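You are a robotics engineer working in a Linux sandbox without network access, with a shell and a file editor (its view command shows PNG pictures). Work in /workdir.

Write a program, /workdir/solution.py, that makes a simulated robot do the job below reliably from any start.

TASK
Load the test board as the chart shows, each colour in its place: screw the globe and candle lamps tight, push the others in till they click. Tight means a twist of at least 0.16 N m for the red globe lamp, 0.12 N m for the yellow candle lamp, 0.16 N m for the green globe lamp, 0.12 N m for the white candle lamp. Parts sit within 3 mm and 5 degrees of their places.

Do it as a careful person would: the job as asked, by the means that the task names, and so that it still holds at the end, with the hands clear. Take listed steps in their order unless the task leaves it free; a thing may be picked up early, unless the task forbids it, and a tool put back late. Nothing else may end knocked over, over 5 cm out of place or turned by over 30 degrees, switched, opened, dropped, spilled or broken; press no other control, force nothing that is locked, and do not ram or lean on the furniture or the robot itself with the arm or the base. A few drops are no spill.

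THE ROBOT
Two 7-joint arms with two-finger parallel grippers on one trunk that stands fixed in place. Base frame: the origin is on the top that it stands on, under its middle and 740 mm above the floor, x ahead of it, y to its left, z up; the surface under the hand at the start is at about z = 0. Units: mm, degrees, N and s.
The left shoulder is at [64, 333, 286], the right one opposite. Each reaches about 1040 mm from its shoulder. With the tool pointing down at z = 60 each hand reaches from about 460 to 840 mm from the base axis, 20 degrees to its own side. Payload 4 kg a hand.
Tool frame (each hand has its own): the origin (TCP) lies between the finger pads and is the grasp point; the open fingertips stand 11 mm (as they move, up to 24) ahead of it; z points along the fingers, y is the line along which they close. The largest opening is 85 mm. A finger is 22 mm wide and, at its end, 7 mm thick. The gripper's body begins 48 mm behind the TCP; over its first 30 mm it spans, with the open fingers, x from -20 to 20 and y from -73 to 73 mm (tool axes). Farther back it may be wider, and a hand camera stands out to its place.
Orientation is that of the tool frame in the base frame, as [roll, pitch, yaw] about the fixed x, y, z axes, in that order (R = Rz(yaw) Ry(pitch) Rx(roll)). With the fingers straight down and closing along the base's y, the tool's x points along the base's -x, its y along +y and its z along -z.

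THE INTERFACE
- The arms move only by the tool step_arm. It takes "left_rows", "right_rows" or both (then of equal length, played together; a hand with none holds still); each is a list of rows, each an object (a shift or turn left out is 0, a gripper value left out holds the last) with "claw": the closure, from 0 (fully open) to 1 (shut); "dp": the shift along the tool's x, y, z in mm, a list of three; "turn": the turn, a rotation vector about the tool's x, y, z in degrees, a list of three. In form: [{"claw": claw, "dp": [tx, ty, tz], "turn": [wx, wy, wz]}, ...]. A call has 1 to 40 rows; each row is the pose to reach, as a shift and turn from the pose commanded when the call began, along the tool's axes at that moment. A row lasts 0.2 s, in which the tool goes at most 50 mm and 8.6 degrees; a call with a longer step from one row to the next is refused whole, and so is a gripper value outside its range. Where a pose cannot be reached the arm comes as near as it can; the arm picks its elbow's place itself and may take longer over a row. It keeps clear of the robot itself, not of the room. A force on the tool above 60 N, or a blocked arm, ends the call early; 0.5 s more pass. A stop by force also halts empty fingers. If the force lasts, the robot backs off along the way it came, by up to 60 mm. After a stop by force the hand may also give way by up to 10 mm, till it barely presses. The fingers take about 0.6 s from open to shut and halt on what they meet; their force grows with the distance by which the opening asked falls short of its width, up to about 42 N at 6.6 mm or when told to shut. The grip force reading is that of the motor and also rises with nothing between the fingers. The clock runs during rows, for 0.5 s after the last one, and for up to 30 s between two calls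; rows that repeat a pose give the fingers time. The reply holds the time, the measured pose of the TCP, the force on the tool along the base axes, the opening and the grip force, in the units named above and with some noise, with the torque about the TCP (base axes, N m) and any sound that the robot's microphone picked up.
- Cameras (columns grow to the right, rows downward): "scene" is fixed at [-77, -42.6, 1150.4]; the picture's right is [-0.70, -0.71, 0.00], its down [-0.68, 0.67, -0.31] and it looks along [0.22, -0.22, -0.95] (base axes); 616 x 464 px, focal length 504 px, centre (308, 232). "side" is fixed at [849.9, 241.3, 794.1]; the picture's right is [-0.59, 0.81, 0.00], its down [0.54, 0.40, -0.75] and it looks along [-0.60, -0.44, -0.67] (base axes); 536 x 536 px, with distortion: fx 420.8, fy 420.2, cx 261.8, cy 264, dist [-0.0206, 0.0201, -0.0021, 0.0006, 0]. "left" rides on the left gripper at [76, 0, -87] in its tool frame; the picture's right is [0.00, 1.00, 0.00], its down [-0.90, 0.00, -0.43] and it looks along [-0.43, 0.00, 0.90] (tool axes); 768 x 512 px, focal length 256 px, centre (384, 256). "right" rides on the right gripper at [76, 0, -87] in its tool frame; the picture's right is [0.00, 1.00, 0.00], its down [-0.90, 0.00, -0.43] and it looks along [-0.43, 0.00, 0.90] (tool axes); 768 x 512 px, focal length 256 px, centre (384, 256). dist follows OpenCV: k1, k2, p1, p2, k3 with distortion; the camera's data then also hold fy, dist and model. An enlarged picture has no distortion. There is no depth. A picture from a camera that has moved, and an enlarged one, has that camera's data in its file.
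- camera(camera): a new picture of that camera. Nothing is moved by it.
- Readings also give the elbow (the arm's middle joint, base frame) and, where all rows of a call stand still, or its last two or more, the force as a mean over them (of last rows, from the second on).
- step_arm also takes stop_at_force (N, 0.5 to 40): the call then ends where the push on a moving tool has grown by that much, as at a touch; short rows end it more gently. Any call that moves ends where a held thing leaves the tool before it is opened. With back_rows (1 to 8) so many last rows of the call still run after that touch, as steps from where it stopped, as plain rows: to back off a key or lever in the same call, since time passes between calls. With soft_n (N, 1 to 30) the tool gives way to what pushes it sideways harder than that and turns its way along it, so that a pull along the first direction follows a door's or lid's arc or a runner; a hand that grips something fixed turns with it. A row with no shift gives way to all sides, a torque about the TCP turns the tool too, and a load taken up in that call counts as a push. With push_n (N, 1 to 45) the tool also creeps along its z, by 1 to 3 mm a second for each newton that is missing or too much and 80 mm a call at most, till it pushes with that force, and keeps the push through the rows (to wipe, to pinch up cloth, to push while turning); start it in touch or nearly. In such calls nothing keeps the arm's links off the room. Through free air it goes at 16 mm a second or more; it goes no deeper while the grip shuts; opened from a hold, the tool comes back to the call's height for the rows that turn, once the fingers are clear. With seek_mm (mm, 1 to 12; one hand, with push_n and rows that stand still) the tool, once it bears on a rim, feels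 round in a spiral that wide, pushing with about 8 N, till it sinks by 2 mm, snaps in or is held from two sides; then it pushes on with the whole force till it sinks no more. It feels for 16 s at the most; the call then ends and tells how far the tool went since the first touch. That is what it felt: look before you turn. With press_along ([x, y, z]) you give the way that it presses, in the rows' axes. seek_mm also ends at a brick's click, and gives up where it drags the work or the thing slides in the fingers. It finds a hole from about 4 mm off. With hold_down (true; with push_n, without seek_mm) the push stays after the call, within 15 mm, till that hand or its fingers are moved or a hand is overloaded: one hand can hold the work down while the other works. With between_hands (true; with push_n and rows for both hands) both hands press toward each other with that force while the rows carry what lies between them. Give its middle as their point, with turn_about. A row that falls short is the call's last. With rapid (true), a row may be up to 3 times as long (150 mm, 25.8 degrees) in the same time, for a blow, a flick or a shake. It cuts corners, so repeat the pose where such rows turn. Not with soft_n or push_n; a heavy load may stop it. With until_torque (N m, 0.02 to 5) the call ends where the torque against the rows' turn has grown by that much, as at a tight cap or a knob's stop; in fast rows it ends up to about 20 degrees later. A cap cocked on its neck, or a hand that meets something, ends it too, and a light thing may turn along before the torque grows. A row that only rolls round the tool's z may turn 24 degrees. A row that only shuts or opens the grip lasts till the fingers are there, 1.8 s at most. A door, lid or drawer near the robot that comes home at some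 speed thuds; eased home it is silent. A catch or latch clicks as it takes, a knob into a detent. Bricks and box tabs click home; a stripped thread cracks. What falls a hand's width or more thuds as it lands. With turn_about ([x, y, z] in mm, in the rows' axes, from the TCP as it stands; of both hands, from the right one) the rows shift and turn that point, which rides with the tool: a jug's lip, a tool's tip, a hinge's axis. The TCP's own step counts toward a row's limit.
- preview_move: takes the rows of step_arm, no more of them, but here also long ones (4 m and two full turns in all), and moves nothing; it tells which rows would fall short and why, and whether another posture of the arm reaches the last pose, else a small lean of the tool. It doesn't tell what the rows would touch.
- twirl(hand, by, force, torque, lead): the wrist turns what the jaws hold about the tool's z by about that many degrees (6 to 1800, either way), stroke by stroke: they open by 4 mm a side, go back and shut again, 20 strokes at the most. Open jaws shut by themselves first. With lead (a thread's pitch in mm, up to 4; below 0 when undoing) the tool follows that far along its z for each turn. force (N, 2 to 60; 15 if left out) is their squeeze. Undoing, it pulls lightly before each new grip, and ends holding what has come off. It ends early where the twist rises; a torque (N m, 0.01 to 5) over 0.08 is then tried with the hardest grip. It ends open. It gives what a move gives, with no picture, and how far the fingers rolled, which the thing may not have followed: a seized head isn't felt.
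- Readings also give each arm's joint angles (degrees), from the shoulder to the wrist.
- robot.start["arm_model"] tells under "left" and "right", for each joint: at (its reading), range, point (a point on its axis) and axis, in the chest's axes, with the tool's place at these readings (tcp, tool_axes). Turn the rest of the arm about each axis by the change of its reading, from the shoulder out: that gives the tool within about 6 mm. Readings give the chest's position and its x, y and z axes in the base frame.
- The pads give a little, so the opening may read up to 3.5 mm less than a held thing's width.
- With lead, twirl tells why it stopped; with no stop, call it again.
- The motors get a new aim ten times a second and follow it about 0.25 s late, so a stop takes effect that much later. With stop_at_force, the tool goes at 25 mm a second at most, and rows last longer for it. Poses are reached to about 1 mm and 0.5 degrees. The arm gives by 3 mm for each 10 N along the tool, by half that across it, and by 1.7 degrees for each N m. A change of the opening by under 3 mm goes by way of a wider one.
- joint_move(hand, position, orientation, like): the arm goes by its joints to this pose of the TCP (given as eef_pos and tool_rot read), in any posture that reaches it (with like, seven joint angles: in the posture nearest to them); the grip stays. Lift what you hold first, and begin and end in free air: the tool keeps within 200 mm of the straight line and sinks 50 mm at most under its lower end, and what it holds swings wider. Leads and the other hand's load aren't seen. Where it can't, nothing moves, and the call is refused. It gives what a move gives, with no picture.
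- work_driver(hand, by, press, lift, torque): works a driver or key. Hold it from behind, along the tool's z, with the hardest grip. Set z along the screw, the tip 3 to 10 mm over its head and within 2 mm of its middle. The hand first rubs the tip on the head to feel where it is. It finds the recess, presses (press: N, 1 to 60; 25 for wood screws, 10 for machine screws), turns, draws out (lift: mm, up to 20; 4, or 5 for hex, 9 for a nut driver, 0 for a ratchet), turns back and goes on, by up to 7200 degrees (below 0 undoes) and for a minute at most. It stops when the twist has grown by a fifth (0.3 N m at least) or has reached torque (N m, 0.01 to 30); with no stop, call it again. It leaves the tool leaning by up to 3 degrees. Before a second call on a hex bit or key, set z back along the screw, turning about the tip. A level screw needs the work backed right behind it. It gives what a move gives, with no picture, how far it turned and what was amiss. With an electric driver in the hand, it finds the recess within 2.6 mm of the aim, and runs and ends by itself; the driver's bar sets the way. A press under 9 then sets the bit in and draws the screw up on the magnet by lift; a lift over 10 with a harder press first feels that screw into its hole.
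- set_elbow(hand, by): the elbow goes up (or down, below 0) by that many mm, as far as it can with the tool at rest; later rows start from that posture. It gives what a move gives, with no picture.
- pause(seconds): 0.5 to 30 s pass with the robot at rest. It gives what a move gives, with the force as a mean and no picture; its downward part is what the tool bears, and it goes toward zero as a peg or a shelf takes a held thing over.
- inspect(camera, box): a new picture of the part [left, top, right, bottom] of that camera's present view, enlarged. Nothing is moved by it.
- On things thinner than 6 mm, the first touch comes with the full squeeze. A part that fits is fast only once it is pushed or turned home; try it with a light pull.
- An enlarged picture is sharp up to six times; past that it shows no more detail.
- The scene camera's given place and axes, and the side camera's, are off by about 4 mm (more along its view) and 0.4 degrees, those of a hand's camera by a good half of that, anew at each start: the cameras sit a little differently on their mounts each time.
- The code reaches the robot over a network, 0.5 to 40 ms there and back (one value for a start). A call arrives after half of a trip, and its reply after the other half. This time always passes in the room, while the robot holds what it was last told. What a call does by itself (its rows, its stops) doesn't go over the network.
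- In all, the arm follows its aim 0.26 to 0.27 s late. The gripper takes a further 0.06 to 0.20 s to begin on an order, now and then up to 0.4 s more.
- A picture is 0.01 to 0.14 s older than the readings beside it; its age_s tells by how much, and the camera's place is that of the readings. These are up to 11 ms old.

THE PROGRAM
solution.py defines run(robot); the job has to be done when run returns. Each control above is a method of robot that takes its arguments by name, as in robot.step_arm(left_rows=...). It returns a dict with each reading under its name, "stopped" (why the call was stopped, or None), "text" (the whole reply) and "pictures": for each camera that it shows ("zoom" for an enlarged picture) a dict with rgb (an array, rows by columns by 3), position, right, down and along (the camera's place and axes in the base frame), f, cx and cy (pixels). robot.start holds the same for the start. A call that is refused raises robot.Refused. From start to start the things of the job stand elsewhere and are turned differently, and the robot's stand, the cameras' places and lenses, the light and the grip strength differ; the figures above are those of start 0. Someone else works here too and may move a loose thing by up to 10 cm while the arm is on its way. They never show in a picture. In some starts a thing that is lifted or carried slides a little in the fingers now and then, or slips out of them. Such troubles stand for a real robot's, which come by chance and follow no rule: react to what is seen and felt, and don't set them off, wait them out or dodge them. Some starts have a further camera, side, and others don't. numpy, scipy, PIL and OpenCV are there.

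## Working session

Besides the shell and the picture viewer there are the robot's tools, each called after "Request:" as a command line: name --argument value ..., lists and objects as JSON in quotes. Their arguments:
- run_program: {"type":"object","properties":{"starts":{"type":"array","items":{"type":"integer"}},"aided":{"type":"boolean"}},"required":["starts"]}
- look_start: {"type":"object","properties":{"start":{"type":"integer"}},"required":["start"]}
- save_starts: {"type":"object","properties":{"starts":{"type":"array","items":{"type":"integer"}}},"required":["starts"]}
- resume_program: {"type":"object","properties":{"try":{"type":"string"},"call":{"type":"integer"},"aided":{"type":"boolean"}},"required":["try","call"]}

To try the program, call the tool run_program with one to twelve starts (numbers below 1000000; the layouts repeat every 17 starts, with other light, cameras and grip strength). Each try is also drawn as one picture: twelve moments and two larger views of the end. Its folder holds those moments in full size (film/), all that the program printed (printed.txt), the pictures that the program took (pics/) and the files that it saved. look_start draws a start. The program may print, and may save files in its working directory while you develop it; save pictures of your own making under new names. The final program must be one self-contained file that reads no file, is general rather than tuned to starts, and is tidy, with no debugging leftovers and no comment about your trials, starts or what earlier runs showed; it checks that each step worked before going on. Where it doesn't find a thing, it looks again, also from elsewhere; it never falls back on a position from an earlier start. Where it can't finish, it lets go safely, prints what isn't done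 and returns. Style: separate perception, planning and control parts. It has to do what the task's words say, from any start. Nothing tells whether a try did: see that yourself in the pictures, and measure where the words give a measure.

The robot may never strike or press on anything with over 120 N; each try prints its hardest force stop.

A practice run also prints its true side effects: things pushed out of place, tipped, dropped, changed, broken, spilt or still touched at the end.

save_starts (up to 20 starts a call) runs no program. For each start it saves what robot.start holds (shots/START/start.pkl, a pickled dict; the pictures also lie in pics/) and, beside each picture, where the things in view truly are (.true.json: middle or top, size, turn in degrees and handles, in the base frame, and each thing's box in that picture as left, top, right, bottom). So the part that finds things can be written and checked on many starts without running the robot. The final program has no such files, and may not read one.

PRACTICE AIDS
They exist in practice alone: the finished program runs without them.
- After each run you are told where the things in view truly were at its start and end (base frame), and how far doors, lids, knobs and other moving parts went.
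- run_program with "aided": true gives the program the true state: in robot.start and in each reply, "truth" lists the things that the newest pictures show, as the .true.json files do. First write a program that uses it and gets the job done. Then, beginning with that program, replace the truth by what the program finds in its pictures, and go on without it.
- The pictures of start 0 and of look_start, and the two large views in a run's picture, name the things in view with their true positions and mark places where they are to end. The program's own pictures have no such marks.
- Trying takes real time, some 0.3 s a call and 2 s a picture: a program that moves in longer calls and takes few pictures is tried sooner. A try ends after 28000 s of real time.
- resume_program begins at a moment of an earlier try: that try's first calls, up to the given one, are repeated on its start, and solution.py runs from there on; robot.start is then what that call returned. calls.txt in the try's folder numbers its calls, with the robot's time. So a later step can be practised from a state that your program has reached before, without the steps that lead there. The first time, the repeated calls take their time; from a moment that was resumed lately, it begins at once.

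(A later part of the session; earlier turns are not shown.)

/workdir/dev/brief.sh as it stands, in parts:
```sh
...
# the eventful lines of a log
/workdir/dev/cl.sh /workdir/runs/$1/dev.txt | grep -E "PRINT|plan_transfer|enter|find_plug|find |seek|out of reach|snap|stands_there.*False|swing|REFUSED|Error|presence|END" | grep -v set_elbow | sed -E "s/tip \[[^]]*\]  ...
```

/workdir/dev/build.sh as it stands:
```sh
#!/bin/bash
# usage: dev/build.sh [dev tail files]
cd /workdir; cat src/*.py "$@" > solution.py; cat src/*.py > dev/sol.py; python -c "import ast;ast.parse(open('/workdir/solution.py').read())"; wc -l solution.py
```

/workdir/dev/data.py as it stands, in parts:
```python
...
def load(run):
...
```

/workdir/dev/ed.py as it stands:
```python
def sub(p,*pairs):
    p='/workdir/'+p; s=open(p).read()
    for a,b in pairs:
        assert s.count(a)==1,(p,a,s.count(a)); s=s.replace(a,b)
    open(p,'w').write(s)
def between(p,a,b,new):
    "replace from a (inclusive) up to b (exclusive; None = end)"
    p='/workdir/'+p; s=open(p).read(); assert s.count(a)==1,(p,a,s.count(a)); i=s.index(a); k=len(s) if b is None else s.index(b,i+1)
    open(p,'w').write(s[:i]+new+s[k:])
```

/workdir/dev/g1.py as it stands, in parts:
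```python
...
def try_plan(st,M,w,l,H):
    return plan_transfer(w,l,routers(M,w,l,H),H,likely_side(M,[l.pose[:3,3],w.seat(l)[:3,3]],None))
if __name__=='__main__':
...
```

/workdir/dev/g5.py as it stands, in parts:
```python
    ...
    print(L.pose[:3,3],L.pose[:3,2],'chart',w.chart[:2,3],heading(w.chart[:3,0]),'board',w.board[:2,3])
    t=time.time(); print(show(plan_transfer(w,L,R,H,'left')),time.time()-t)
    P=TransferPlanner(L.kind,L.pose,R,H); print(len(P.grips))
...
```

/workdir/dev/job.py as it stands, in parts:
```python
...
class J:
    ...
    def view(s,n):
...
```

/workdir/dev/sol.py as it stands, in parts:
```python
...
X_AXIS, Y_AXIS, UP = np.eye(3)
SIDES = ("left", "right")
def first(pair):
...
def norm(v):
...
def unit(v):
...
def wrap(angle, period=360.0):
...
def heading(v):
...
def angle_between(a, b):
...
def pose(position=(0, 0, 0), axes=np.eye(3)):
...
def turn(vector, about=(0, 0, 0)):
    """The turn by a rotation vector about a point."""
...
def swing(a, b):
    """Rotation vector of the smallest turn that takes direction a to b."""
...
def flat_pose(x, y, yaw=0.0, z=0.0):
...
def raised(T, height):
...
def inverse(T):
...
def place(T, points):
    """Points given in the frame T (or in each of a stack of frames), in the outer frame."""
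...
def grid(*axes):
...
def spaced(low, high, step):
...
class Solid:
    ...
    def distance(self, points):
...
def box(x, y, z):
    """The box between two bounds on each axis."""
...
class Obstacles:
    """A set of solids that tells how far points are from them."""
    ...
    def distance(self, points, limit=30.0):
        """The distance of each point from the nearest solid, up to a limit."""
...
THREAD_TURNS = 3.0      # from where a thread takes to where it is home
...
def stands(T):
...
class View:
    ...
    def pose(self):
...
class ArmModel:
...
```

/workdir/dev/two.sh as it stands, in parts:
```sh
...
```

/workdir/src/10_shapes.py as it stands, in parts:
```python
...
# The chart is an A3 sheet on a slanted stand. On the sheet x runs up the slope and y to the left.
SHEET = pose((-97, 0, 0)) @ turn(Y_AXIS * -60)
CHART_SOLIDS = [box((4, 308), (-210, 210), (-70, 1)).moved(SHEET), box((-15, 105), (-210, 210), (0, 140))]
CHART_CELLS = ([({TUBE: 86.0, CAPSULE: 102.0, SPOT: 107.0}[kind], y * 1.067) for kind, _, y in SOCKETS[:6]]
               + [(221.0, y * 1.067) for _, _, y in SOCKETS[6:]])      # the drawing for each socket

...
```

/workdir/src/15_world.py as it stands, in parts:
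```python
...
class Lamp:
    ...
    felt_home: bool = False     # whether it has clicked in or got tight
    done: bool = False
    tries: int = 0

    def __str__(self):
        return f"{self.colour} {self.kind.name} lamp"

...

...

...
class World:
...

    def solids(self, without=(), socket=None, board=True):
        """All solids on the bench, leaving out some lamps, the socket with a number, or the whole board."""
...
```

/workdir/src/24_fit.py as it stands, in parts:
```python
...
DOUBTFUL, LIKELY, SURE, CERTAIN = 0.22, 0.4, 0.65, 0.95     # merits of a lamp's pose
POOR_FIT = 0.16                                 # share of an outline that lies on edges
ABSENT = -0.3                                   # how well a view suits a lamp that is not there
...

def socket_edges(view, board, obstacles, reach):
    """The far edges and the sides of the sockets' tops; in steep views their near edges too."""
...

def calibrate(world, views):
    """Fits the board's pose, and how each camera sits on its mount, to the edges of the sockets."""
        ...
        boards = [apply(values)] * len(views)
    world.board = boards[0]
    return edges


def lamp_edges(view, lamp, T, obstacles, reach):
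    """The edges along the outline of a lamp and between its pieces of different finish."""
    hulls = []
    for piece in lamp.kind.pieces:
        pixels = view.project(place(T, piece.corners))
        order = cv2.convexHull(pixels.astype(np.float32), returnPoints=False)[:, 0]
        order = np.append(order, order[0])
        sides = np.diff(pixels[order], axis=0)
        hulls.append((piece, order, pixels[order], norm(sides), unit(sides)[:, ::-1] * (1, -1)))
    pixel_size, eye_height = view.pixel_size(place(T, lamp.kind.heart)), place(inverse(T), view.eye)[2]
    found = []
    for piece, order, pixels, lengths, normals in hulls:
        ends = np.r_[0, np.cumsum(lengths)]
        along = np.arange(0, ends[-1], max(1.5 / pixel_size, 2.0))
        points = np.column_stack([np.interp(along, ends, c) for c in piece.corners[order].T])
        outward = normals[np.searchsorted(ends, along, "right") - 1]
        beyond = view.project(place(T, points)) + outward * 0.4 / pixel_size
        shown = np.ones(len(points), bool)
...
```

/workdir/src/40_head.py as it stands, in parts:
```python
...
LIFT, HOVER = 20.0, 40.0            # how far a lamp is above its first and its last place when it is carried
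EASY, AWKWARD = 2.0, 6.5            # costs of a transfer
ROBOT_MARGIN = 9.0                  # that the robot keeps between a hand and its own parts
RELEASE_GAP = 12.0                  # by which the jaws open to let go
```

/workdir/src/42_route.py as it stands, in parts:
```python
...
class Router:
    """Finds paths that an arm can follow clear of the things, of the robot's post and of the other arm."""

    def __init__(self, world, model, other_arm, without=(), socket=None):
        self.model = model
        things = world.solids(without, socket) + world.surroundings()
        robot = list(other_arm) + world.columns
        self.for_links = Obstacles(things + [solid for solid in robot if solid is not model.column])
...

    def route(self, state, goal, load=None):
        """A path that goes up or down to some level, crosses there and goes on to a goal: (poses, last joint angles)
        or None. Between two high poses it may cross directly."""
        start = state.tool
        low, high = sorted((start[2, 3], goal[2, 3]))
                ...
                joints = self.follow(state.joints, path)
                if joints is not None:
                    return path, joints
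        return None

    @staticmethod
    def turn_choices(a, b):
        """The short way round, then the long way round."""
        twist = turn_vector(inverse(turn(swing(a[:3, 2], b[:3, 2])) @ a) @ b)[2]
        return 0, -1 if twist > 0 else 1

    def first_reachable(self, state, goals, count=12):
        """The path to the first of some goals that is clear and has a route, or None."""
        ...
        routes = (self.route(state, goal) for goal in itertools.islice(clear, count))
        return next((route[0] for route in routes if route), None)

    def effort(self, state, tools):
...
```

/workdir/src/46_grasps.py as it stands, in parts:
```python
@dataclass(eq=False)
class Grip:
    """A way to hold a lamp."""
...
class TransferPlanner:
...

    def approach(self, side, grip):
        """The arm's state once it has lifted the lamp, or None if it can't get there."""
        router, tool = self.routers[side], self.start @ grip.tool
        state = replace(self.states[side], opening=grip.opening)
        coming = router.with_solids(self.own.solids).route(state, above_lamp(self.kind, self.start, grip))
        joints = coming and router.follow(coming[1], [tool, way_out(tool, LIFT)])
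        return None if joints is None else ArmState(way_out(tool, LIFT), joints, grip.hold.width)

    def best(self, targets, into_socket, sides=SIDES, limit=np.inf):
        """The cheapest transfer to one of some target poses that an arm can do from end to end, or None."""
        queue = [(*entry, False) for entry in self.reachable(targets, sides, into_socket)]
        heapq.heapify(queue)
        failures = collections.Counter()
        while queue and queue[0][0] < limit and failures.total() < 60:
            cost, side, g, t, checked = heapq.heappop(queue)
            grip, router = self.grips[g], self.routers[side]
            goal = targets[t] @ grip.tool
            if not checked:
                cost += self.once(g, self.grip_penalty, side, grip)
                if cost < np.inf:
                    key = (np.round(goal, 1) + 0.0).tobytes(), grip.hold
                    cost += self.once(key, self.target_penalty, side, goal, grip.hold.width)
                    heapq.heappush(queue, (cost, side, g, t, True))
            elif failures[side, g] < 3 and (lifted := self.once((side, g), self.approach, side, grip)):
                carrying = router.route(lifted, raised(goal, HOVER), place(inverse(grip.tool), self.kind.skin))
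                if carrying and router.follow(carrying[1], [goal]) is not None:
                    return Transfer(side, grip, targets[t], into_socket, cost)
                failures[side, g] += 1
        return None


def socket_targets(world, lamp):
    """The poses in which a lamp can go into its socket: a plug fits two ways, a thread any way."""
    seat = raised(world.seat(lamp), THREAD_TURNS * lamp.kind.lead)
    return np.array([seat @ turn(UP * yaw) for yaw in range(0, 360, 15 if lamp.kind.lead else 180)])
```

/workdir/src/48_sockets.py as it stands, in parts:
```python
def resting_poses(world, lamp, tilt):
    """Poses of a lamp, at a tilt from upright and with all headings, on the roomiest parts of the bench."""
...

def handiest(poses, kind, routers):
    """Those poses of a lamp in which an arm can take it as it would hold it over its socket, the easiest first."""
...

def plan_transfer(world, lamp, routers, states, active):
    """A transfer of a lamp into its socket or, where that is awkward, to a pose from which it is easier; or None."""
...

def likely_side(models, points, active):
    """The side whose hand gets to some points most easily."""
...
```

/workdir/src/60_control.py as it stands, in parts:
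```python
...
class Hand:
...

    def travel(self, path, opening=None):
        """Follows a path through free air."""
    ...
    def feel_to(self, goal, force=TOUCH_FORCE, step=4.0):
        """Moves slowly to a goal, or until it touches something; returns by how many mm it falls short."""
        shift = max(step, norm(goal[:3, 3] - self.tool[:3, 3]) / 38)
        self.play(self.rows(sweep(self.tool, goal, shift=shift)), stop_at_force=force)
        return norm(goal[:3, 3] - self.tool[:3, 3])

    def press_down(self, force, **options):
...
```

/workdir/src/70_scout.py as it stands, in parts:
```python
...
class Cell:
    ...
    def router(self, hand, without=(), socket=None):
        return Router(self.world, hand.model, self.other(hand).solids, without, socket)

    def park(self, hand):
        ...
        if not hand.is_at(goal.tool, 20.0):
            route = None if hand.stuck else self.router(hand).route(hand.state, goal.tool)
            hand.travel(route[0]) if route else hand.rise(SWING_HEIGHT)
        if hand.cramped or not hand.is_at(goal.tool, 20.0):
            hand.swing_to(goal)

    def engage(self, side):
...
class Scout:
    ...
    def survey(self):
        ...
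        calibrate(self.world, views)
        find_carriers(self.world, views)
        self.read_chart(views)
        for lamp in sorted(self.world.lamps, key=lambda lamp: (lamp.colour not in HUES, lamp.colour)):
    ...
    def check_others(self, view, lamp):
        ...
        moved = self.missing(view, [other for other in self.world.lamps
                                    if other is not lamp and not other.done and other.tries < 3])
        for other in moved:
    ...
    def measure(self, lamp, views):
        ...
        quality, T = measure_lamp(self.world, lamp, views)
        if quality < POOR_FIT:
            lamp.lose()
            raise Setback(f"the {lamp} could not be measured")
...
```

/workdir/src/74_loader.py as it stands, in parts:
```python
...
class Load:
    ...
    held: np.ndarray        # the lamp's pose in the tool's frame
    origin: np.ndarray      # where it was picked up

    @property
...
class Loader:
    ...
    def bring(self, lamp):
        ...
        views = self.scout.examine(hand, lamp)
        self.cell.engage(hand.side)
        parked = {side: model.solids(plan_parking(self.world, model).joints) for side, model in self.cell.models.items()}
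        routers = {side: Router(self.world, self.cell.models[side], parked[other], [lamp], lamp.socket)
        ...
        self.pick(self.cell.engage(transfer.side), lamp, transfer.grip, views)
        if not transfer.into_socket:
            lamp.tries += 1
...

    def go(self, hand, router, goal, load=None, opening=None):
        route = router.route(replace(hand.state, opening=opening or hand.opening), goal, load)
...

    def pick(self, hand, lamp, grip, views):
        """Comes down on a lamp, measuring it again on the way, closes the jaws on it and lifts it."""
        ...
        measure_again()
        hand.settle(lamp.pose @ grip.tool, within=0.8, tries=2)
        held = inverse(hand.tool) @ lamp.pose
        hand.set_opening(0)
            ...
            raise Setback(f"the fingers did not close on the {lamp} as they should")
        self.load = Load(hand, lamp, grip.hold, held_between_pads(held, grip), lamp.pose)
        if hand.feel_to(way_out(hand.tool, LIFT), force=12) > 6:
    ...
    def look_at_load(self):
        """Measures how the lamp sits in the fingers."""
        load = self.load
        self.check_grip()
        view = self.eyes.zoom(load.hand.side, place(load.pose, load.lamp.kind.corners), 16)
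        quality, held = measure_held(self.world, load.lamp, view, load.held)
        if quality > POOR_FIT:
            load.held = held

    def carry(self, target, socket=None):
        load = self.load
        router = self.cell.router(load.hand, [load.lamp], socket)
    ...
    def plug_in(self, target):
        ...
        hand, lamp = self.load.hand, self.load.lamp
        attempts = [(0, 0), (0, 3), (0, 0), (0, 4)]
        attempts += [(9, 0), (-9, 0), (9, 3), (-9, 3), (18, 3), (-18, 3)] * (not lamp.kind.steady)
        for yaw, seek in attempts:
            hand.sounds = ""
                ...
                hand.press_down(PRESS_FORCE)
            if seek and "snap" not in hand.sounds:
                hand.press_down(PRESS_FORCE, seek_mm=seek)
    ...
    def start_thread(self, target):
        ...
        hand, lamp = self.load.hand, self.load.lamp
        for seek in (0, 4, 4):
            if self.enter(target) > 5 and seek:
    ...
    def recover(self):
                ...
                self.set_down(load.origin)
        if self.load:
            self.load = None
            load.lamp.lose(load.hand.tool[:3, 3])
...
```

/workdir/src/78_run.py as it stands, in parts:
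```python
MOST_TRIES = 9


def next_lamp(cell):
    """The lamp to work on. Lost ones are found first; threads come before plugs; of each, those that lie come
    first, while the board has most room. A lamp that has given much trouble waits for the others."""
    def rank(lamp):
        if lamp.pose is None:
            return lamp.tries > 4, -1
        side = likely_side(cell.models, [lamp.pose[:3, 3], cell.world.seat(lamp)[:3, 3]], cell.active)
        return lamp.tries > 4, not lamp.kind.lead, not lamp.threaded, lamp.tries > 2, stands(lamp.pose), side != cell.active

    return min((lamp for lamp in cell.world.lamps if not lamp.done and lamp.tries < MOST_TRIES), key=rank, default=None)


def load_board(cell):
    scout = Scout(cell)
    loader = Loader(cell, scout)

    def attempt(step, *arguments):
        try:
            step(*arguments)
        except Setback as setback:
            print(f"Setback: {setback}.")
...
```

View /workdir/v/a.png

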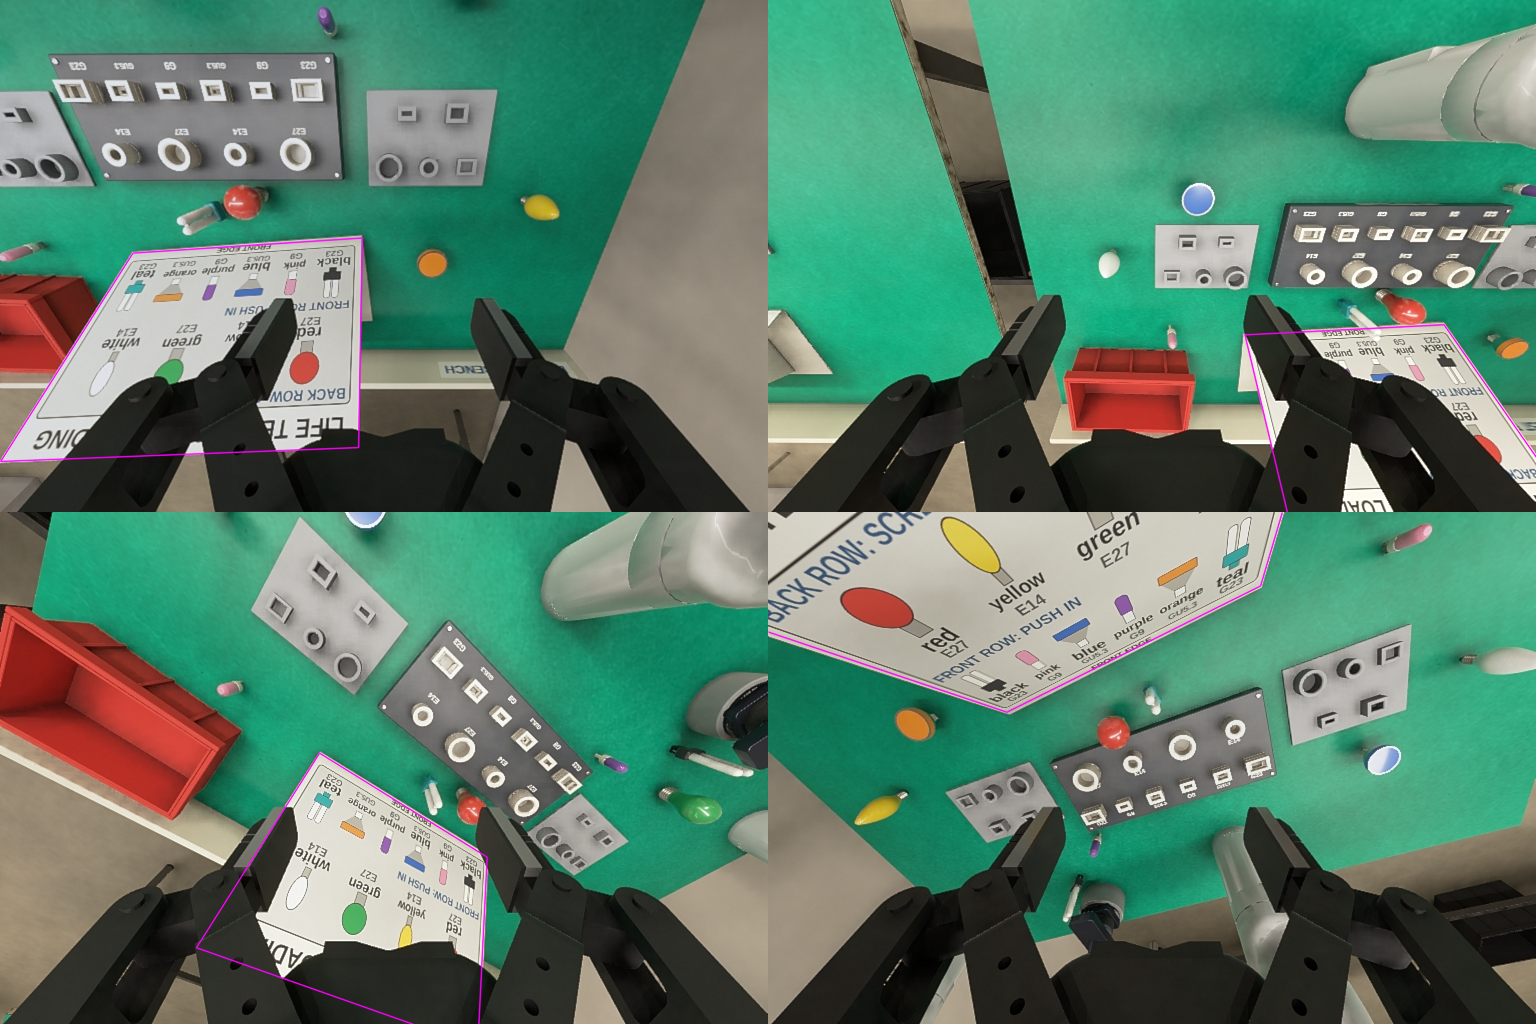

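```bash
cd /workdir/dev && cat > /tmp/e.py <<'E'
import sys; sys.path.insert(0,'/workdir/dev')
from ed import *
between('src/24_fit.py','def socket_edges(','def calibrate(','''def face_edges(view, T, points, outward, reach, ground=None):
    """The edges of a pale face in the x-y plane of a pose, near points of its outline. A label may be
    given for the ground against which it stands."""
    pixels = view.project(place(T, points))
    normals = unit(view.project(place(T, points + np.cross(UP, outward))) - pixels)[:, ::-1] * (1, -1)
    normals *= np.sign((normals * (view.project(place(T, points + outward)) - pixels)).sum(1, keepdims=True))

    def rate(step, inside, outside):
        return np.tanh(np.maximum(step[..., 0] - 0.02, 0) / 0.12) * (ground is None or outside == ground)

    return find_edges(view, T, points, normals, reach, rate)


def socket_edges(view, board, obstacles, reach):
    """The far edges and the sides of the sockets' tops; in steep views their near edges too."""
    points, outward = (np.vstack(parts) for parts in zip(*map(socket_rim, range(len(SOCKETS)))))
    sight = unit(points - place(inverse(board), view.eye))
    seen = in_sight(view, place(board, points), obstacles) & (sight[:, 2] < -0.6)
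    if seen.sum() < 40:
        return None
    edges = face_edges(view, board, points[seen], outward[seen], reach)
    wall = np.maximum(-(sight * outward)[seen].sum(1), 0) * 20 / edges.pixel_size
    edges.strength *= np.where((wall > 0.5) & (wall < 6), 0.2, 1.0)
    return edges


''')
sub('src/24_fit.py',('''    world.board = boards[0]
    return edges
''','''    world.board = boards[0]


def measure_chart(world, views):
    """Fits the chart's pose to the lower edge and the sides of its sheet."""
    parts = [(grid([SHEET_X[0]], np.arange(-200, 201, 10), [0]), -X_AXIS)]
    parts += [(grid(np.arange(15, 130, 8), [side * SHEET_HALF_WIDTH], [0]), side * Y_AXIS) for side in (1, -1)]
    points = np.vstack([some for some, _ in parts])
    outward = np.vstack([np.tile(way, (len(some), 1)) for some, way in parts])
    obstacles = Obstacles(world.columns)
    for reach in (14.0, 7.0, 3.0):
        sheet = world.chart @ SHEET
        facing = [view for view in views if place(inverse(sheet), view.eye)[2] > 30]
        edges = [face_edges(view, sheet, points[seen], outward[seen], reach, LABEL["mat"]) for view in facing
                 if (seen := in_sight(view, place(sheet, points), obstacles)).sum() > 10]

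        def residuals(v):
            return np.concatenate([v / 3] + [e.residuals(world.chart @ flat_pose(*v) @ SHEET) for e in edges])

        world.chart = world.chart @ flat_pose(*least_squares(residuals, np.zeros(3), max_nfev=15).x)
'''))
sub('src/10_shapes.py',('''SHEET = pose((-97, 0, 0)) @ turn(Y_AXIS * -60)
CHART_SOLIDS = [box((4, 308), (-210, 210), (-70, 1)).moved(SHEET), box((-15, 105), (-210, 210), (0, 140))]
''','''SHEET = pose((-97, 0, 0)) @ turn(Y_AXIS * -60)
SHEET_X, SHEET_HALF_WIDTH = (4.0, 308.0), 210.0
CHART_SOLIDS = [box(SHEET_X, (-210, 210), (-70, 1)).moved(SHEET), box((-15, 105), (-210, 210), (0, 140))]
'''))
sub('src/70_scout.py',('''        find_carriers(self.world, views)
''','''        measure_chart(self.world, views)
        find_carriers(self.world, views)
'''))
E
python /tmp/e.py; ./build.sh; cat > q5.py <<'E'
from job import *
for run in sys.argv[1:]:
    j=J(run); c=[t for l in j.log for t in l['state'].get('truth',[]) if 'chart' in t['name']][0]
    V=[j.view(l['n']) for l in j.log if l['tag'].startswith(('survey','board'))]
    e=lambda:(j.w.chart[:2,3]-c['centre'][:2],round(wrap(heading(j.w.chart[:3,0])-c['yaw']-90),1))
    a=e(); t=time.time(); measure_chart(j.w,V); print(run,a,e(),round(time.time()-t,1))
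E
./two.sh q5.py $(cd ../runs; ls -d 013_*)
```

```text
2386 solution.py
013_start18 (array([0.4, 0.5]), np.float64(-0.2)) (array([-1.1,  0.5]), np.float64(-0.3)) 1.4
013_start20 (array([-2.5, -1.7]), np.float64(-0.0)) (array([-1.7,  0.2]), np.float64(0.2)) 1.4
013_start23 (array([-7.9,  3.9]), np.float64(0.7)) (array([-2.1, -0.5]), np.float64(0.4)) 1.4
013_start25 (array([-0.8,  2.1]), np.float64(-0.1)) (array([-2.2, -0.2]), np.float64(-0.1)) 1.5
013_start29 (array([-5.1, -3. ]), np.float64(-1.6)) (array([-1.4, -1.1]), np.float64(-0.5)) 1.4
013_start31 (array([-2.2, -1.1]), np.float64(-0.3)) (array([-1.9, -0.1]), np.float64(-0.0)) 1.3
013_start19 (array([-1.5,  1.6]), np.float64(0.4)) (array([-1.8,  0.4]), np.float64(-0.1)) 1.6
013_start22 (array([-4.2, -1. ]), np.float64(-0.0)) (array([-1.9, -0.4]), np.float64(-0.0)) 1.5
013_start24 (array([-0.8,  0.7]), np.float64(0.6)) (array([-1.7, -0.2]), np.float64(0.4)) 1.3
013_start26 (array([-1.3, -0.2]), np.float64(0.9)) (array([-1.8, -0.1]), np.float64(0.3)) 1.4
013_start30 (array([-2.5,  3.3]), np.float64(-0.4)) (array([-2.5, -0.2]), np.float64(0.3)) 1.2
013_start32 (array([-5.2, -0.5]), np.float64(-0.2)) (array([-2. ,  0.1]), np.float64(0.2)) 1.2
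```

```bash
cd /workdir/dev && cat > /tmp/e.py <<'E'
import sys; sys.path.insert(0,'/workdir/dev')
from ed import *
# ---- world
sub('src/15_world.py',('''    done: bool = False
    tries: int = 0
''','''    done: bool = False
    blocked: bool = False       # whether no way to move it was found with the other lamps where they are
    tries: int = 0
'''),('''    def solids(self, without=(), socket=None, board=True):''','''    def is_early(self, lamp):
        """Whether a lamp is one to push in while there are still lamps to screw in."""
        return not lamp.kind.lead and any(other.kind.lead and not other.done and other.tries < MANY_TRIES
                                          and not other.blocked for other in self.lamps)

    def lies_by_threads(self, lamp):
        """Whether a lamp lies where it would be hard to get at once the threaded sockets are loaded."""
        threads = place(self.board, [(x, y, 0) for kind, x, y in SOCKETS if kind.lead])
        return not stands(lamp.pose) and norm((lamp.points[:, None] - threads)[..., :2]).min() < 110

    def solids(self, without=(), socket=None, board=True):'''),
('''@dataclass(eq=False)
class Lamp:''','''FEW_TRIES, MANY_TRIES, MOST_TRIES = 3, 6, 10     # setbacks with one lamp


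@dataclass(eq=False)
class Lamp:'''))
# ---- router
sub('src/42_route.py',('''    """Finds paths that an arm can follow clear of the things, of the robot's post and of the other arm."""

    def __init__(self, world, model, other_arm, without=(), socket=None):
        self.model = model
''','''    """Finds paths that an arm can follow clear of the things, of the robot's post and of the other arm.
    approves(path) is a second opinion on a path that starts from the arm's present state."""

    def __init__(self, world, model, other_arm, without=(), socket=None, approves=lambda path: True):
        self.model, self.approves = model, approves
'''),('''    def route(self, state, goal, load=None):
        """A path that goes up or down to some level, crosses there and goes on to a goal: (poses, last joint angles)
        or None. Between two high poses it may cross directly."""
''','''    def routes(self, state, goal, load=None):
        """Yields paths that go up or down to some level, cross there and go on to a goal, as (poses, last joint
        angles). Between two high poses they may cross directly."""
'''),('''                if joints is not None:
                    return path, joints
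        return None
''','''                if joints is not None:
                    yield path, joints

    def route(self, state, goal, load=None):
        return next(self.routes(state, goal, load), None)

    def way_to(self, state, goal, load=None):
        """A path from the arm's present state to a goal, an approved one if possible; or None."""
        paths, others = itertools.tee(path for path, _ in itertools.islice(self.routes(state, goal, load), 6))
        return next(filter(self.approves, paths), None) or next(others, None)
'''),('''        return next((route[0] for route in routes if route), None)
''','''        return next((route[0] for route in routes if route and self.approves(route[0])), None)
'''))
between('src/46_grasps.py','    def approach(self, side, grip):',None,'''    def approach(self, side, grip):
        """The path on which an arm comes to the lamp and lifts it, with its state at the end; or None."""
        router, tool = self.routers[side], self.start @ grip.tool
        state, lifting = replace(self.states[side], opening=grip.opening), [tool, way_out(tool, LIFT)]
        coming = router.with_solids(self.own.solids).route(state, above_lamp(self.kind, self.start, grip))
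        joints = coming and router.follow(coming[1], lifting)
        return None if joints is None else (coming[0] + lifting, ArmState(lifting[-1], joints, grip.hold.width))

    def whole_path(self, side, grip, goal):
        """The path on which an arm takes the lamp and brings the tool to a goal, or None."""
        router, (coming, lifted) = self.routers[side], self.once((side, grip), self.approach, side, grip)
        carrying = router.route(lifted, raised(goal, HOVER), place(inverse(grip.tool), self.kind.skin))
        return coming + carrying[0] + [goal] if carrying and router.follow(carrying[1], [goal]) is not None else None

    def best(self, targets, into_socket, sides=SIDES, limit=np.inf):
        """The cheapest transfer to one of some target poses that an arm can do from end to end, or None.
        Each comes up to three times: to have its room checked, to have its path checked, and as a last resort."""
        queue = [(*entry, 0) for entry in self.reachable(targets, sides, into_socket)] if len(targets) else []
        heapq.heapify(queue)
        failures = collections.Counter()
        while queue and queue[0][0] < limit and failures.total() < 60:
            cost, side, g, t, stage = heapq.heappop(queue)
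            grip = self.grips[g]
            goal, transfer = targets[t] @ grip.tool, Transfer(side, grip, targets[t], into_socket, cost)
            if stage == 0:
                cost += self.once(grip, self.grip_penalty, side, grip)
                if cost < np.inf:
                    key = (np.round(goal, 1) + 0.0).tobytes(), grip.hold
                    cost += self.once(key, self.target_penalty, side, goal, grip.hold.width)
                    heapq.heappush(queue, (cost, side, g, t, 1))
            elif stage == 2:
                return transfer
            elif failures[side, g] < 3 and self.once((side, grip), self.approach, side, grip):
                if path := self.whole_path(side, grip, goal):
                    if self.routers[side].approves(path):
                        return transfer
                    heapq.heappush(queue, (cost + DISAPPROVED, side, g, t, 2))
                failures[side, g] += 1
        return None


''')
sub('src/40_head.py',('''EASY, AWKWARD = 2.0, 6.5            # costs of a transfer
''','''EASY, AWKWARD = 2.0, 6.5            # costs of a transfer
DISAPPROVED = 4.0                   # the further cost of one on which the robot foresees trouble
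'''))
between('src/48_sockets.py','def resting_poses(','def handiest(','''def resting_poses(world, lamp, upright):
    """Poses of a lamp, standing or lying and with all headings, on the roomiest parts of the bench."""
    spots = grid(spaced(150, 450, 25), world.board[1, 3] + spaced(-500, 500, 25), [15])
    room = obstacles_around(world, lamp).distance(spots, 120.0)
    spots = spots[distinct(spots, np.where(room > 55, room - norm(spots - lamp.pose[:3, 3]) / 50, -np.inf), 90, 10)]
    axis, tilt = lamp.pose[:3, 2], 0.0 if upright else lamp.kind.lying_tilt
    T = turn(swing(UP, axis) * (tilt / max(angle_between(UP, axis), 1e-6) - 1)) @ pose(axes=lamp.pose[:3, :3])
    T = T @ pose(-lamp.kind.heart)
    T = raised(T, -place(T, lamp.kind.corners)[:, 2].min())
    return np.array([flat_pose(x, y, yaw) @ T for x, y, _ in spots for yaw in range(0, 360, 30)]).reshape(-1, 4, 4)


''')
between('src/48_sockets.py','def plan_transfer(','def likely_side(','''def plan_transfer(world, lamp, routers, states, sides):
    """A transfer of a lamp by one of some hands, rather by the first; or None. It goes into the socket or,
    where that is awkward or too early, to a pose from which it will be easy."""
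    kind, upright = lamp.kind, stands(lamp.pose)
    planner = TransferPlanner(kind, lamp.pose, routers, states, max(lamp.tries - 1, 0))
    sockets = socket_targets(world, lamp)
    standing = resting_poses(world, lamp, True) if kind.steady and not upright else []
    limit = np.inf if upright else AWKWARD

    def by_way_of_bench():
        for T in handiest(resting_poses(world, lamp, upright), kind, routers)[:40]:
            if transfer := planner.best(T[None], False, sides):
                later = TransferPlanner(kind, T, routers, states)
                if later.best(sockets, True, limit=limit) or later.best(standing, False, limit=limit):
                    return transfer
        return None

    direct = None
    if upright or not world.is_early(lamp):
        direct = planner.best(sockets, True, sides[:1], EASY) or planner.best(sockets, True, sides, limit)
    return (direct or planner.best(standing, False, sides, limit) or by_way_of_bench()
            or planner.best(sockets, True, sides))


def plan_putting_down(world, lamp, router, state, held):
    """A pose on a free part of the bench, like the one it was taken from, to which a held lamp can go; or None."""
    targets = resting_poses(world, lamp, stands(lamp.pose))
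    tools = targets @ inverse(held)
    for i in np.argsort(router.effort(state, tools) + 20 * router.model.strain(tools) ** 2)[:40]:
        if room_to_let_go(router, tools[i], state.opening) > 1.0:
            route = router.route(state, raised(tools[i], HOVER), place(held, lamp.kind.skin))
            if route and router.follow(route[1], [tools[i]]) is not None:
                return targets[i]
    return None


''')
# ---- hand
sub('src/60_control.py',('''    def travel(self, path, opening=None):''','''    def approves(self, path):
        """Asks the robot whether the arm would get along a path."""
        rows = self.rows(path[::-(len(path) // 40 + 1)][::-1])
        try:
            return "every row is in reach" in self.call("preview_move", **{f"{self.side}_rows": rows})["text"]
        except Setback:
            return True

    def travel(self, path, opening=None):'''),
('''        """Moves slowly to a goal, or until it touches something; returns by how many mm it falls short."""
        shift = max(step, norm(goal[:3, 3] - self.tool[:3, 3]) / 38)
        self.play(self.rows(sweep(self.tool, goal, shift=shift)), stop_at_force=force)
        return norm(goal[:3, 3] - self.tool[:3, 3])
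''','''        """Moves slowly to a goal, or until it touches something; returns how many mm before the goal that was."""
        shift = max(step, norm(goal[:3, 3] - self.tool[:3, 3]) / 38)
        stop = self.play(self.rows(sweep(self.tool, goal, shift=shift)), stop_at_force=force)
        return norm(goal[:3, 3] - self.tool[:3, 3]) if stop else 0.0
'''))
sub('src/70_scout.py',('''        return Router(self.world, hand.model, self.other(hand).solids, without, socket)
''','''        return Router(self.world, hand.model, self.other(hand).solids, without, socket, hand.approves)
'''),('''            route = None if hand.stuck else self.router(hand).route(hand.state, goal.tool)
            hand.travel(route[0]) if route else hand.rise(SWING_HEIGHT)
        if hand.cramped or not hand.is_at(goal.tool, 20.0):
            hand.swing_to(goal)
''','''            path = None if hand.stuck else self.router(hand).way_to(hand.state, goal.tool)
            hand.travel(path) if path else hand.rise(SWING_HEIGHT)
        if hand.cramped or not hand.is_at(goal.tool, 20.0):
            hand.swing_to(goal)
'''),('''not other.done and other.tries < 3])''','''not other.done and other.tries < FEW_TRIES])'''),
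('''        if quality < POOR_FIT:
            lamp.lose()''','''        if quality < (FAIR_FIT if lamp.tries < FEW_TRIES else POOR_FIT):
            lamp.lose()'''))
sub('src/24_fit.py',('''POOR_FIT = 0.16                                 # share''','''POOR_FIT, FAIR_FIT = 0.16, 0.26                 # share'''))
# ---- loader
sub('src/74_loader.py',('''    origin: np.ndarray      # where it was picked up
''',''),('''held_between_pads(held, grip), lamp.pose)''','''held_between_pads(held, grip))'''))
between('src/74_loader.py','''        self.cell.engage(hand.side)
        parked =''','''        if not transfer.into_socket:''','''        transfer = self.plan(lamp, (hand.side, self.cell.other(hand).side))
        if transfer and transfer.side != hand.side:
            transfer = self.plan(lamp, (transfer.side,)) or self.plan(lamp, (hand.side,))
        if not transfer:
            lamp.blocked = True
            raise Setback(f"no way was found to move the {lamp}")
        self.pick(self.cell.hands[transfer.side], lamp, transfer.grip, views)
        for other in self.world.lamps:
            other.blocked = False
''')
between('src/74_loader.py','''    def go(self''','''    def pick(''','''    def plan(self, lamp, sides):
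        """Engages the first of some hands, and plans a transfer of a lamp by one of them."""
        hand = self.cell.engage(sides[0])
        other, parked = self.cell.other(hand), hand.model.solids(plan_parking(self.world, hand.model).joints)
        routers = {hand.side: self.cell.router(hand, [lamp], lamp.socket),
                   other.side: Router(self.world, other.model, parked, [lamp], lamp.socket)}
        return plan_transfer(self.world, lamp, routers, {hand.side: hand.state, other.side: other.state}, sides)

    def go(self, hand, router, goal, load=None, opening=None):
        path = router.way_to(replace(hand.state, opening=opening or hand.opening), goal, load)
        if not path:
            raise Setback("no clear way was found")
        hand.travel(path, opening)

''')
sub('src/74_loader.py',('''        hand.settle(lamp.pose @ grip.tool, within=0.8, tries=2)
''','''        hand.settle(lamp.pose @ grip.tool, within=0.8)
        if not hand.is_at(lamp.pose @ grip.tool, 3.0):
            raise Setback(f"the hand did not get to the {lamp}")
'''),('''        attempts = [(0, 0), (0, 3), (0, 0), (0, 4)]
''','''        attempts = [(0, 3), (0, 3), (0, 5)]
'''),('''[(9, 0), (-9, 0), (9, 3), (-9, 3), (18, 3), (-18, 3)] * (not lamp.kind.steady)
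        for yaw, seek in attempts:''','''[(yaw, 3) for yaw in (9, -9, 18, -18)] * (not lamp.kind.steady)
        for yaw, seek in attempts:'''),('''            if seek and "snap" not in hand.sounds:''','''            if "snap" not in hand.sounds:'''),
('''        for seek in (0, 4, 4):''','''        for seek in (0, 0) if lamp.tries < 2 else (0, 4, 4):'''))
between('src/74_loader.py','''        load = self.load
        if load and load.hand.holds(load.hold.width):''','''        if self.load:
            self.load = None''','''        load = self.load
        for _ in range(2):
            if self.load and load.hand.holds(load.hold.width):
                with contextlib.suppress(Setback):
                    load.hand.rise()
                    router = self.cell.router(load.hand, [load.lamp])
                    target = plan_putting_down(self.world, load.lamp, router, load.hand.state, load.held)
                    self.set_down(load.lamp.pose if target is None else target)
''')
between('src/78_run.py','MOST_TRIES = 9','def load_board','''def next_lamp(cell):
    """The lamp to work on. Lost ones are found first. Threads come before plugs, but before both come lamps that
    are in the way. Those that lie come first, while there is most room. One that gives much trouble has to wait."""
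    world = cell.world
    blocked = [lamp for lamp in world.lamps if lamp.blocked and lamp.pose is not None]

    def rank(lamp):
        troubled = lamp.tries >= MANY_TRIES
        if lamp.pose is None:
            return troubled, -1
        in_the_way = lamp.tries < FEW_TRIES and world.lies_by_threads(lamp)
        in_the_way |= any(norm(other.points - lamp.points[:, None]).min() < 80 for other in blocked)
        side = likely_side(cell.models, [lamp.pose[:3, 3], world.seat(lamp)[:3, 3]], cell.active)
        return (troubled, lamp.blocked, not lamp.threaded, not in_the_way, not lamp.kind.lead,
                lamp.tries >= FEW_TRIES and stands(lamp.pose), stands(lamp.pose), side != cell.active)

    return min((lamp for lamp in world.lamps if not lamp.done and lamp.tries < MOST_TRIES), key=rank, default=None)


''')
sub('dev/g1.py',("return plan_transfer(w,l,routers(M,w,l,H),H,likely_side(M,[l.pose[:3,3],w.seat(l)[:3,3]],None))","s=likely_side(M,[l.pose[:3,3],w.seat(l)[:3,3]],None); return plan_transfer(w,l,routers(M,w,l,H),H,(s,SIDES[s=='left']))"))
sub('dev/g5.py',("plan_transfer(w,L,R,H,'left')","plan_transfer(w,L,R,H,SIDES)"))
E
python /tmp/e.py && python - <<'E'
import sys; sys.path.insert(0,'/workdir/dev')
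from ed import *
between('dev/g1.py',"    for l in sorted(w.lamps,key","    print(o,","""    class C: world=w; models=M; active=None
    for l in w.lamps:
        if l.pose is None: o+=f' {l.colour[:3]}?'; l.done=True
    while l:=next_lamp(C):
        o+=f' {l.colour[:3]}'+('*' if l.pose[2,2]<.97 else '')
        tr=try_plan(st,M,w,l,H)
        o+=':'+(f'{tr.side[0]}{tr.grip.lean:.0f}c{tr.cost:.1f}' if tr else f'FAIL{l.pose[:3,3]}')
        if not tr: l.tries+=4; l.blocked=True; continue
        C.active=tr.side
        for k in w.lamps: k.blocked=False
        if tr.into_socket: l.pose=w.seat(l); l.done=True
        else: l.tries+=1; l.pose=tr.target; o+=f'->{l.pose[:2,3]}T{angle_between(l.pose[:3,2],UP):.0f}'
""")
E
./two.sh g1.py 1 3 4 5 9 11 12 14 15 16 2 6
```

```text
Traceback (most recent call last):
  File "/workdir/dev/g1.py", line 43, in <module>
    tr=try_plan(st,M,w,l,H)
  File "/workdir/dev/g1.py", line 34, in try_plan
    s=likely_side(M,[l.pose[:3,3],w.seat(l)[:3,3]],None); return plan_transfer(w,l,routers(M,w,l,H),H,(s,SIDES[s=='left']))
                                                                 ~~~~~~~~~~~~~^^^^^^^^^^^^^^^^^^^^^^^^^^^^^^^^^^^^^^^^^^^^^
  File "/workdir/dev/sol.py", line 1650, in plan_transfer
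    sockets = socket_targets(world, lamp)
              ^^^^^^^^^^^^^^
NameError: name 'socket_targets' is not defined. Did you mean: 'socket_edges'?
Traceback (most recent call last):
  File "/workdir/dev/g1.py", line 43, in <module>
    tr=try_plan(st,M,w,l,H)
  File "/workdir/dev/g1.py", line 34, in try_plan
    s=likely_side(M,[l.pose[:3,3],w.seat(l)[:3,3]],None); return plan_transfer(w,l,routers(M,w,l,H),H,(s,SIDES[s=='left']))
                                                                 ~~~~~~~~~~~~~^^^^^^^^^^^^^^^^^^^^^^^^^^^^^^^^^^^^^^^^^^^^^
  File "/workdir/dev/sol.py", line 1650, in plan_transfer
    sockets = socket_targets(world, lamp)
              ^^^^^^^^^^^^^^
NameError: name 'socket_targets' is not defined. Did you mean: 'socket_edges'?
```

```bash
cd /workdir && python - <<'E'
p='src/48_sockets.py'; s=open(p).read()
open(p,'w').write('''def socket_targets(world, lamp):
    """The poses in which a lamp can go into its socket: a plug fits two ways, a thread any way."""
    seat = raised(world.seat(lamp), THREAD_TURNS * lamp.kind.lead)
    return np.array([seat @ turn(UP * yaw) for yaw in range(0, 360, 15 if lamp.kind.lead else 180)])


'''+s)
E
head -12 src/48_sockets.py; dev/build.sh; python dev/undefined.py | head -30; dev/two.sh g1.py 1 3 4 5 9 11 12 14 15 16 2 6
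```

```text
def socket_targets(world, lamp):
    """The poses in which a lamp can go into its socket: a plug fits two ways, a thread any way."""
    seat = raised(world.seat(lamp), THREAD_TURNS * lamp.kind.lead)
    return np.array([seat @ turn(UP * yaw) for yaw in range(0, 360, 15 if lamp.kind.lead else 180)])


def resting_poses(world, lamp, upright):
    """Poses of a lamp, standing or lying and with all headings, on the roomiest parts of the bench."""
    spots = grid(spaced(150, 450, 25), world.board[1, 3] + spaced(-500, 500, 25), [15])
    room = obstacles_around(world, lamp).distance(spots, 120.0)
    spots = spots[distinct(spots, np.where(room > 55, room - norm(spots - lamp.pose[:3, 3]) / 50, -np.inf), 90, 10)]
    axis, tilt = lamp.pose[:3, 2], 0.0 if upright else lamp.kind.lying_tilt
2459 solution.py
undefined set()
unused ['_', '__init__', '__str__', 'run']
odd attrs ['Counter', 'Refused', 'append', 'argmax', 'as_euler', 'as_matrix', 'as_rotvec', 'astype', 'cached_property', 'choice', 'clip', 'default_rng', 'dirichlet', 'equations', 'from_euler', 'from_matrix', 'from_rotvec', 'get', 'heapify', 'heappop', 'heappush', 'index', 'inspect', 'islice', 'items', 'join', 'lru_cache', 'mean', 'ndim', 'normal', 'permutations', 'pop', 'prod', 'product', 'ravel', 'reshape', 'shape', 'simplices', 'solve', 'suppress', 'tee', 'tobytes', 'tolist', 'uniform', 'update']
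long [623, 639, 759, 900, 1006, 1067, 1151, 1538, 1577, 1883, 2271, 2287]
1 by-150 pin*:r90c3.3->[ 188. -599.]T90 red:r0c0.3 gre:r0c0.3 yel:l0c0.3 whi:r36c2.9 pin*:r45c4.7 blu:r12c0.3 bla:l0c0.1 ora:l12c0.4 pur:l0c0.0 tea:l0c0.5 10s
4 by-150 whi*:r110c4.0->[ 479. -660.]T96 whi*:r36c3.9 red:r0c0.3 gre:r0c0.2 yel:l0c0.3 ora:l12c0.6 pur:l0c0.2 bla:r0c0.2 blu:r12c0.4 pin:r0c0.1 tea:r12c0.9 6s
9 by-150 red*:l24c2.7 gre:r0c0.2 whi:r0c0.3 yel:l0c0.3 blu:l12c1.4 ora:l12c0.4 bla:l0c0.1 pin:r0c0.0 pur:r12c1.1 tea:r12c1.1 7s
12 by150 red*:r12c3.6 whi:l0c0.3 gre:l0c0.2 yel:l0c0.3 ora:l12c0.5 pur:l0c0.1 tea:l0c0.0 blu:r12c0.5 pin:r0c0.2 bla:l12c0.9 23s
15 by50 gre*:l36c4.8 yel:l0c0.3 red:r12c1.8 whi:r0c0.3 blu:r12c0.5 ora:r12c0.4 pin:l0c0.2 pur:l24c0.9 bla:l12c0.5 tea:l0c0.1 5s
2 by-50 red:r0c0.2 yel:r0c0.3 gre:l0c0.3 whi:r45c3.7 blu:r12c0.4 ora:r12c0.4 pur:r0c0.1 bla:r0c0.1 pin:l0c0.0 tea:l36c2.0 6s
3 by200 gre*:r45c5.5 red:l0c0.2 yel:l12c1.8 whi:l12c1.6 pin:l24c1.0 tea:r0c0.2 blu:r12c0.3 ora:l36c1.4->[150. 550.]T0 ora:l12c0.4 pur:r24c1.7 bla:r12c1.0 11s
5 by200 bla*:l76c6.5->[407. 716.]T93 red:l0c0.3 gre:l0c0.3 whi:l0c0.3 yel:r0c0.5 bla*:l45c5.5->[ 250. -300.]T0 ora:l12c0.6 pur:l12c0.5 bla:l12c1.7 tea:r0c0.1 blu:r12c0.5 pin:r0c0.2 27s
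11 by100 red:l0c0.3 gre:l0c0.3 yel:l0c0.4 whi:r0c0.3 tea*:FAIL[ 218. -106.   22.] blu:l12c0.4 tea*:FAIL[ 218. -106.   22.] ora:l12c0.5 pur:l0c0.1 bla:l24c0.8 pin:r0c0.0 tea*:FAIL[ 218. -106.   22.] 9s
14 by150 red:l12c1.6 yel:l0c0.3 whi:l0c0.2 gre:r24c2.6 bla*:l90c3.7->[472. 640.]T93 bla*:l45c4.7->[450. 650.]T0 blu:l24c1.1 ora:l12c0.4 pur:l0c0.0 bla:l12c1.3 pin:r0c0.0 tea:r0c0.2 57s
16 by0 red:r0c0.3 yel:r0c0.2 gre:l0c0.3 whi:r24c2.2 blu*:r90c3.0->[ 202. -448.]T64 blu*:r24c2.4 ora:l12c0.4 pin:l0c0.2 tea:l0c0.1 pur:r36c2.2 bla:r24c1.5 8s
6 by-250 red:r0c0.2 gre:r0c0.3 yel:r12c1.6 whi:r0c0.2 blu:r12c0.5 pin:r12c0.4 bla:l54c6.3 ora:l12c1.0 pur:l0c0.1 tea:r24c1.0 18s
```

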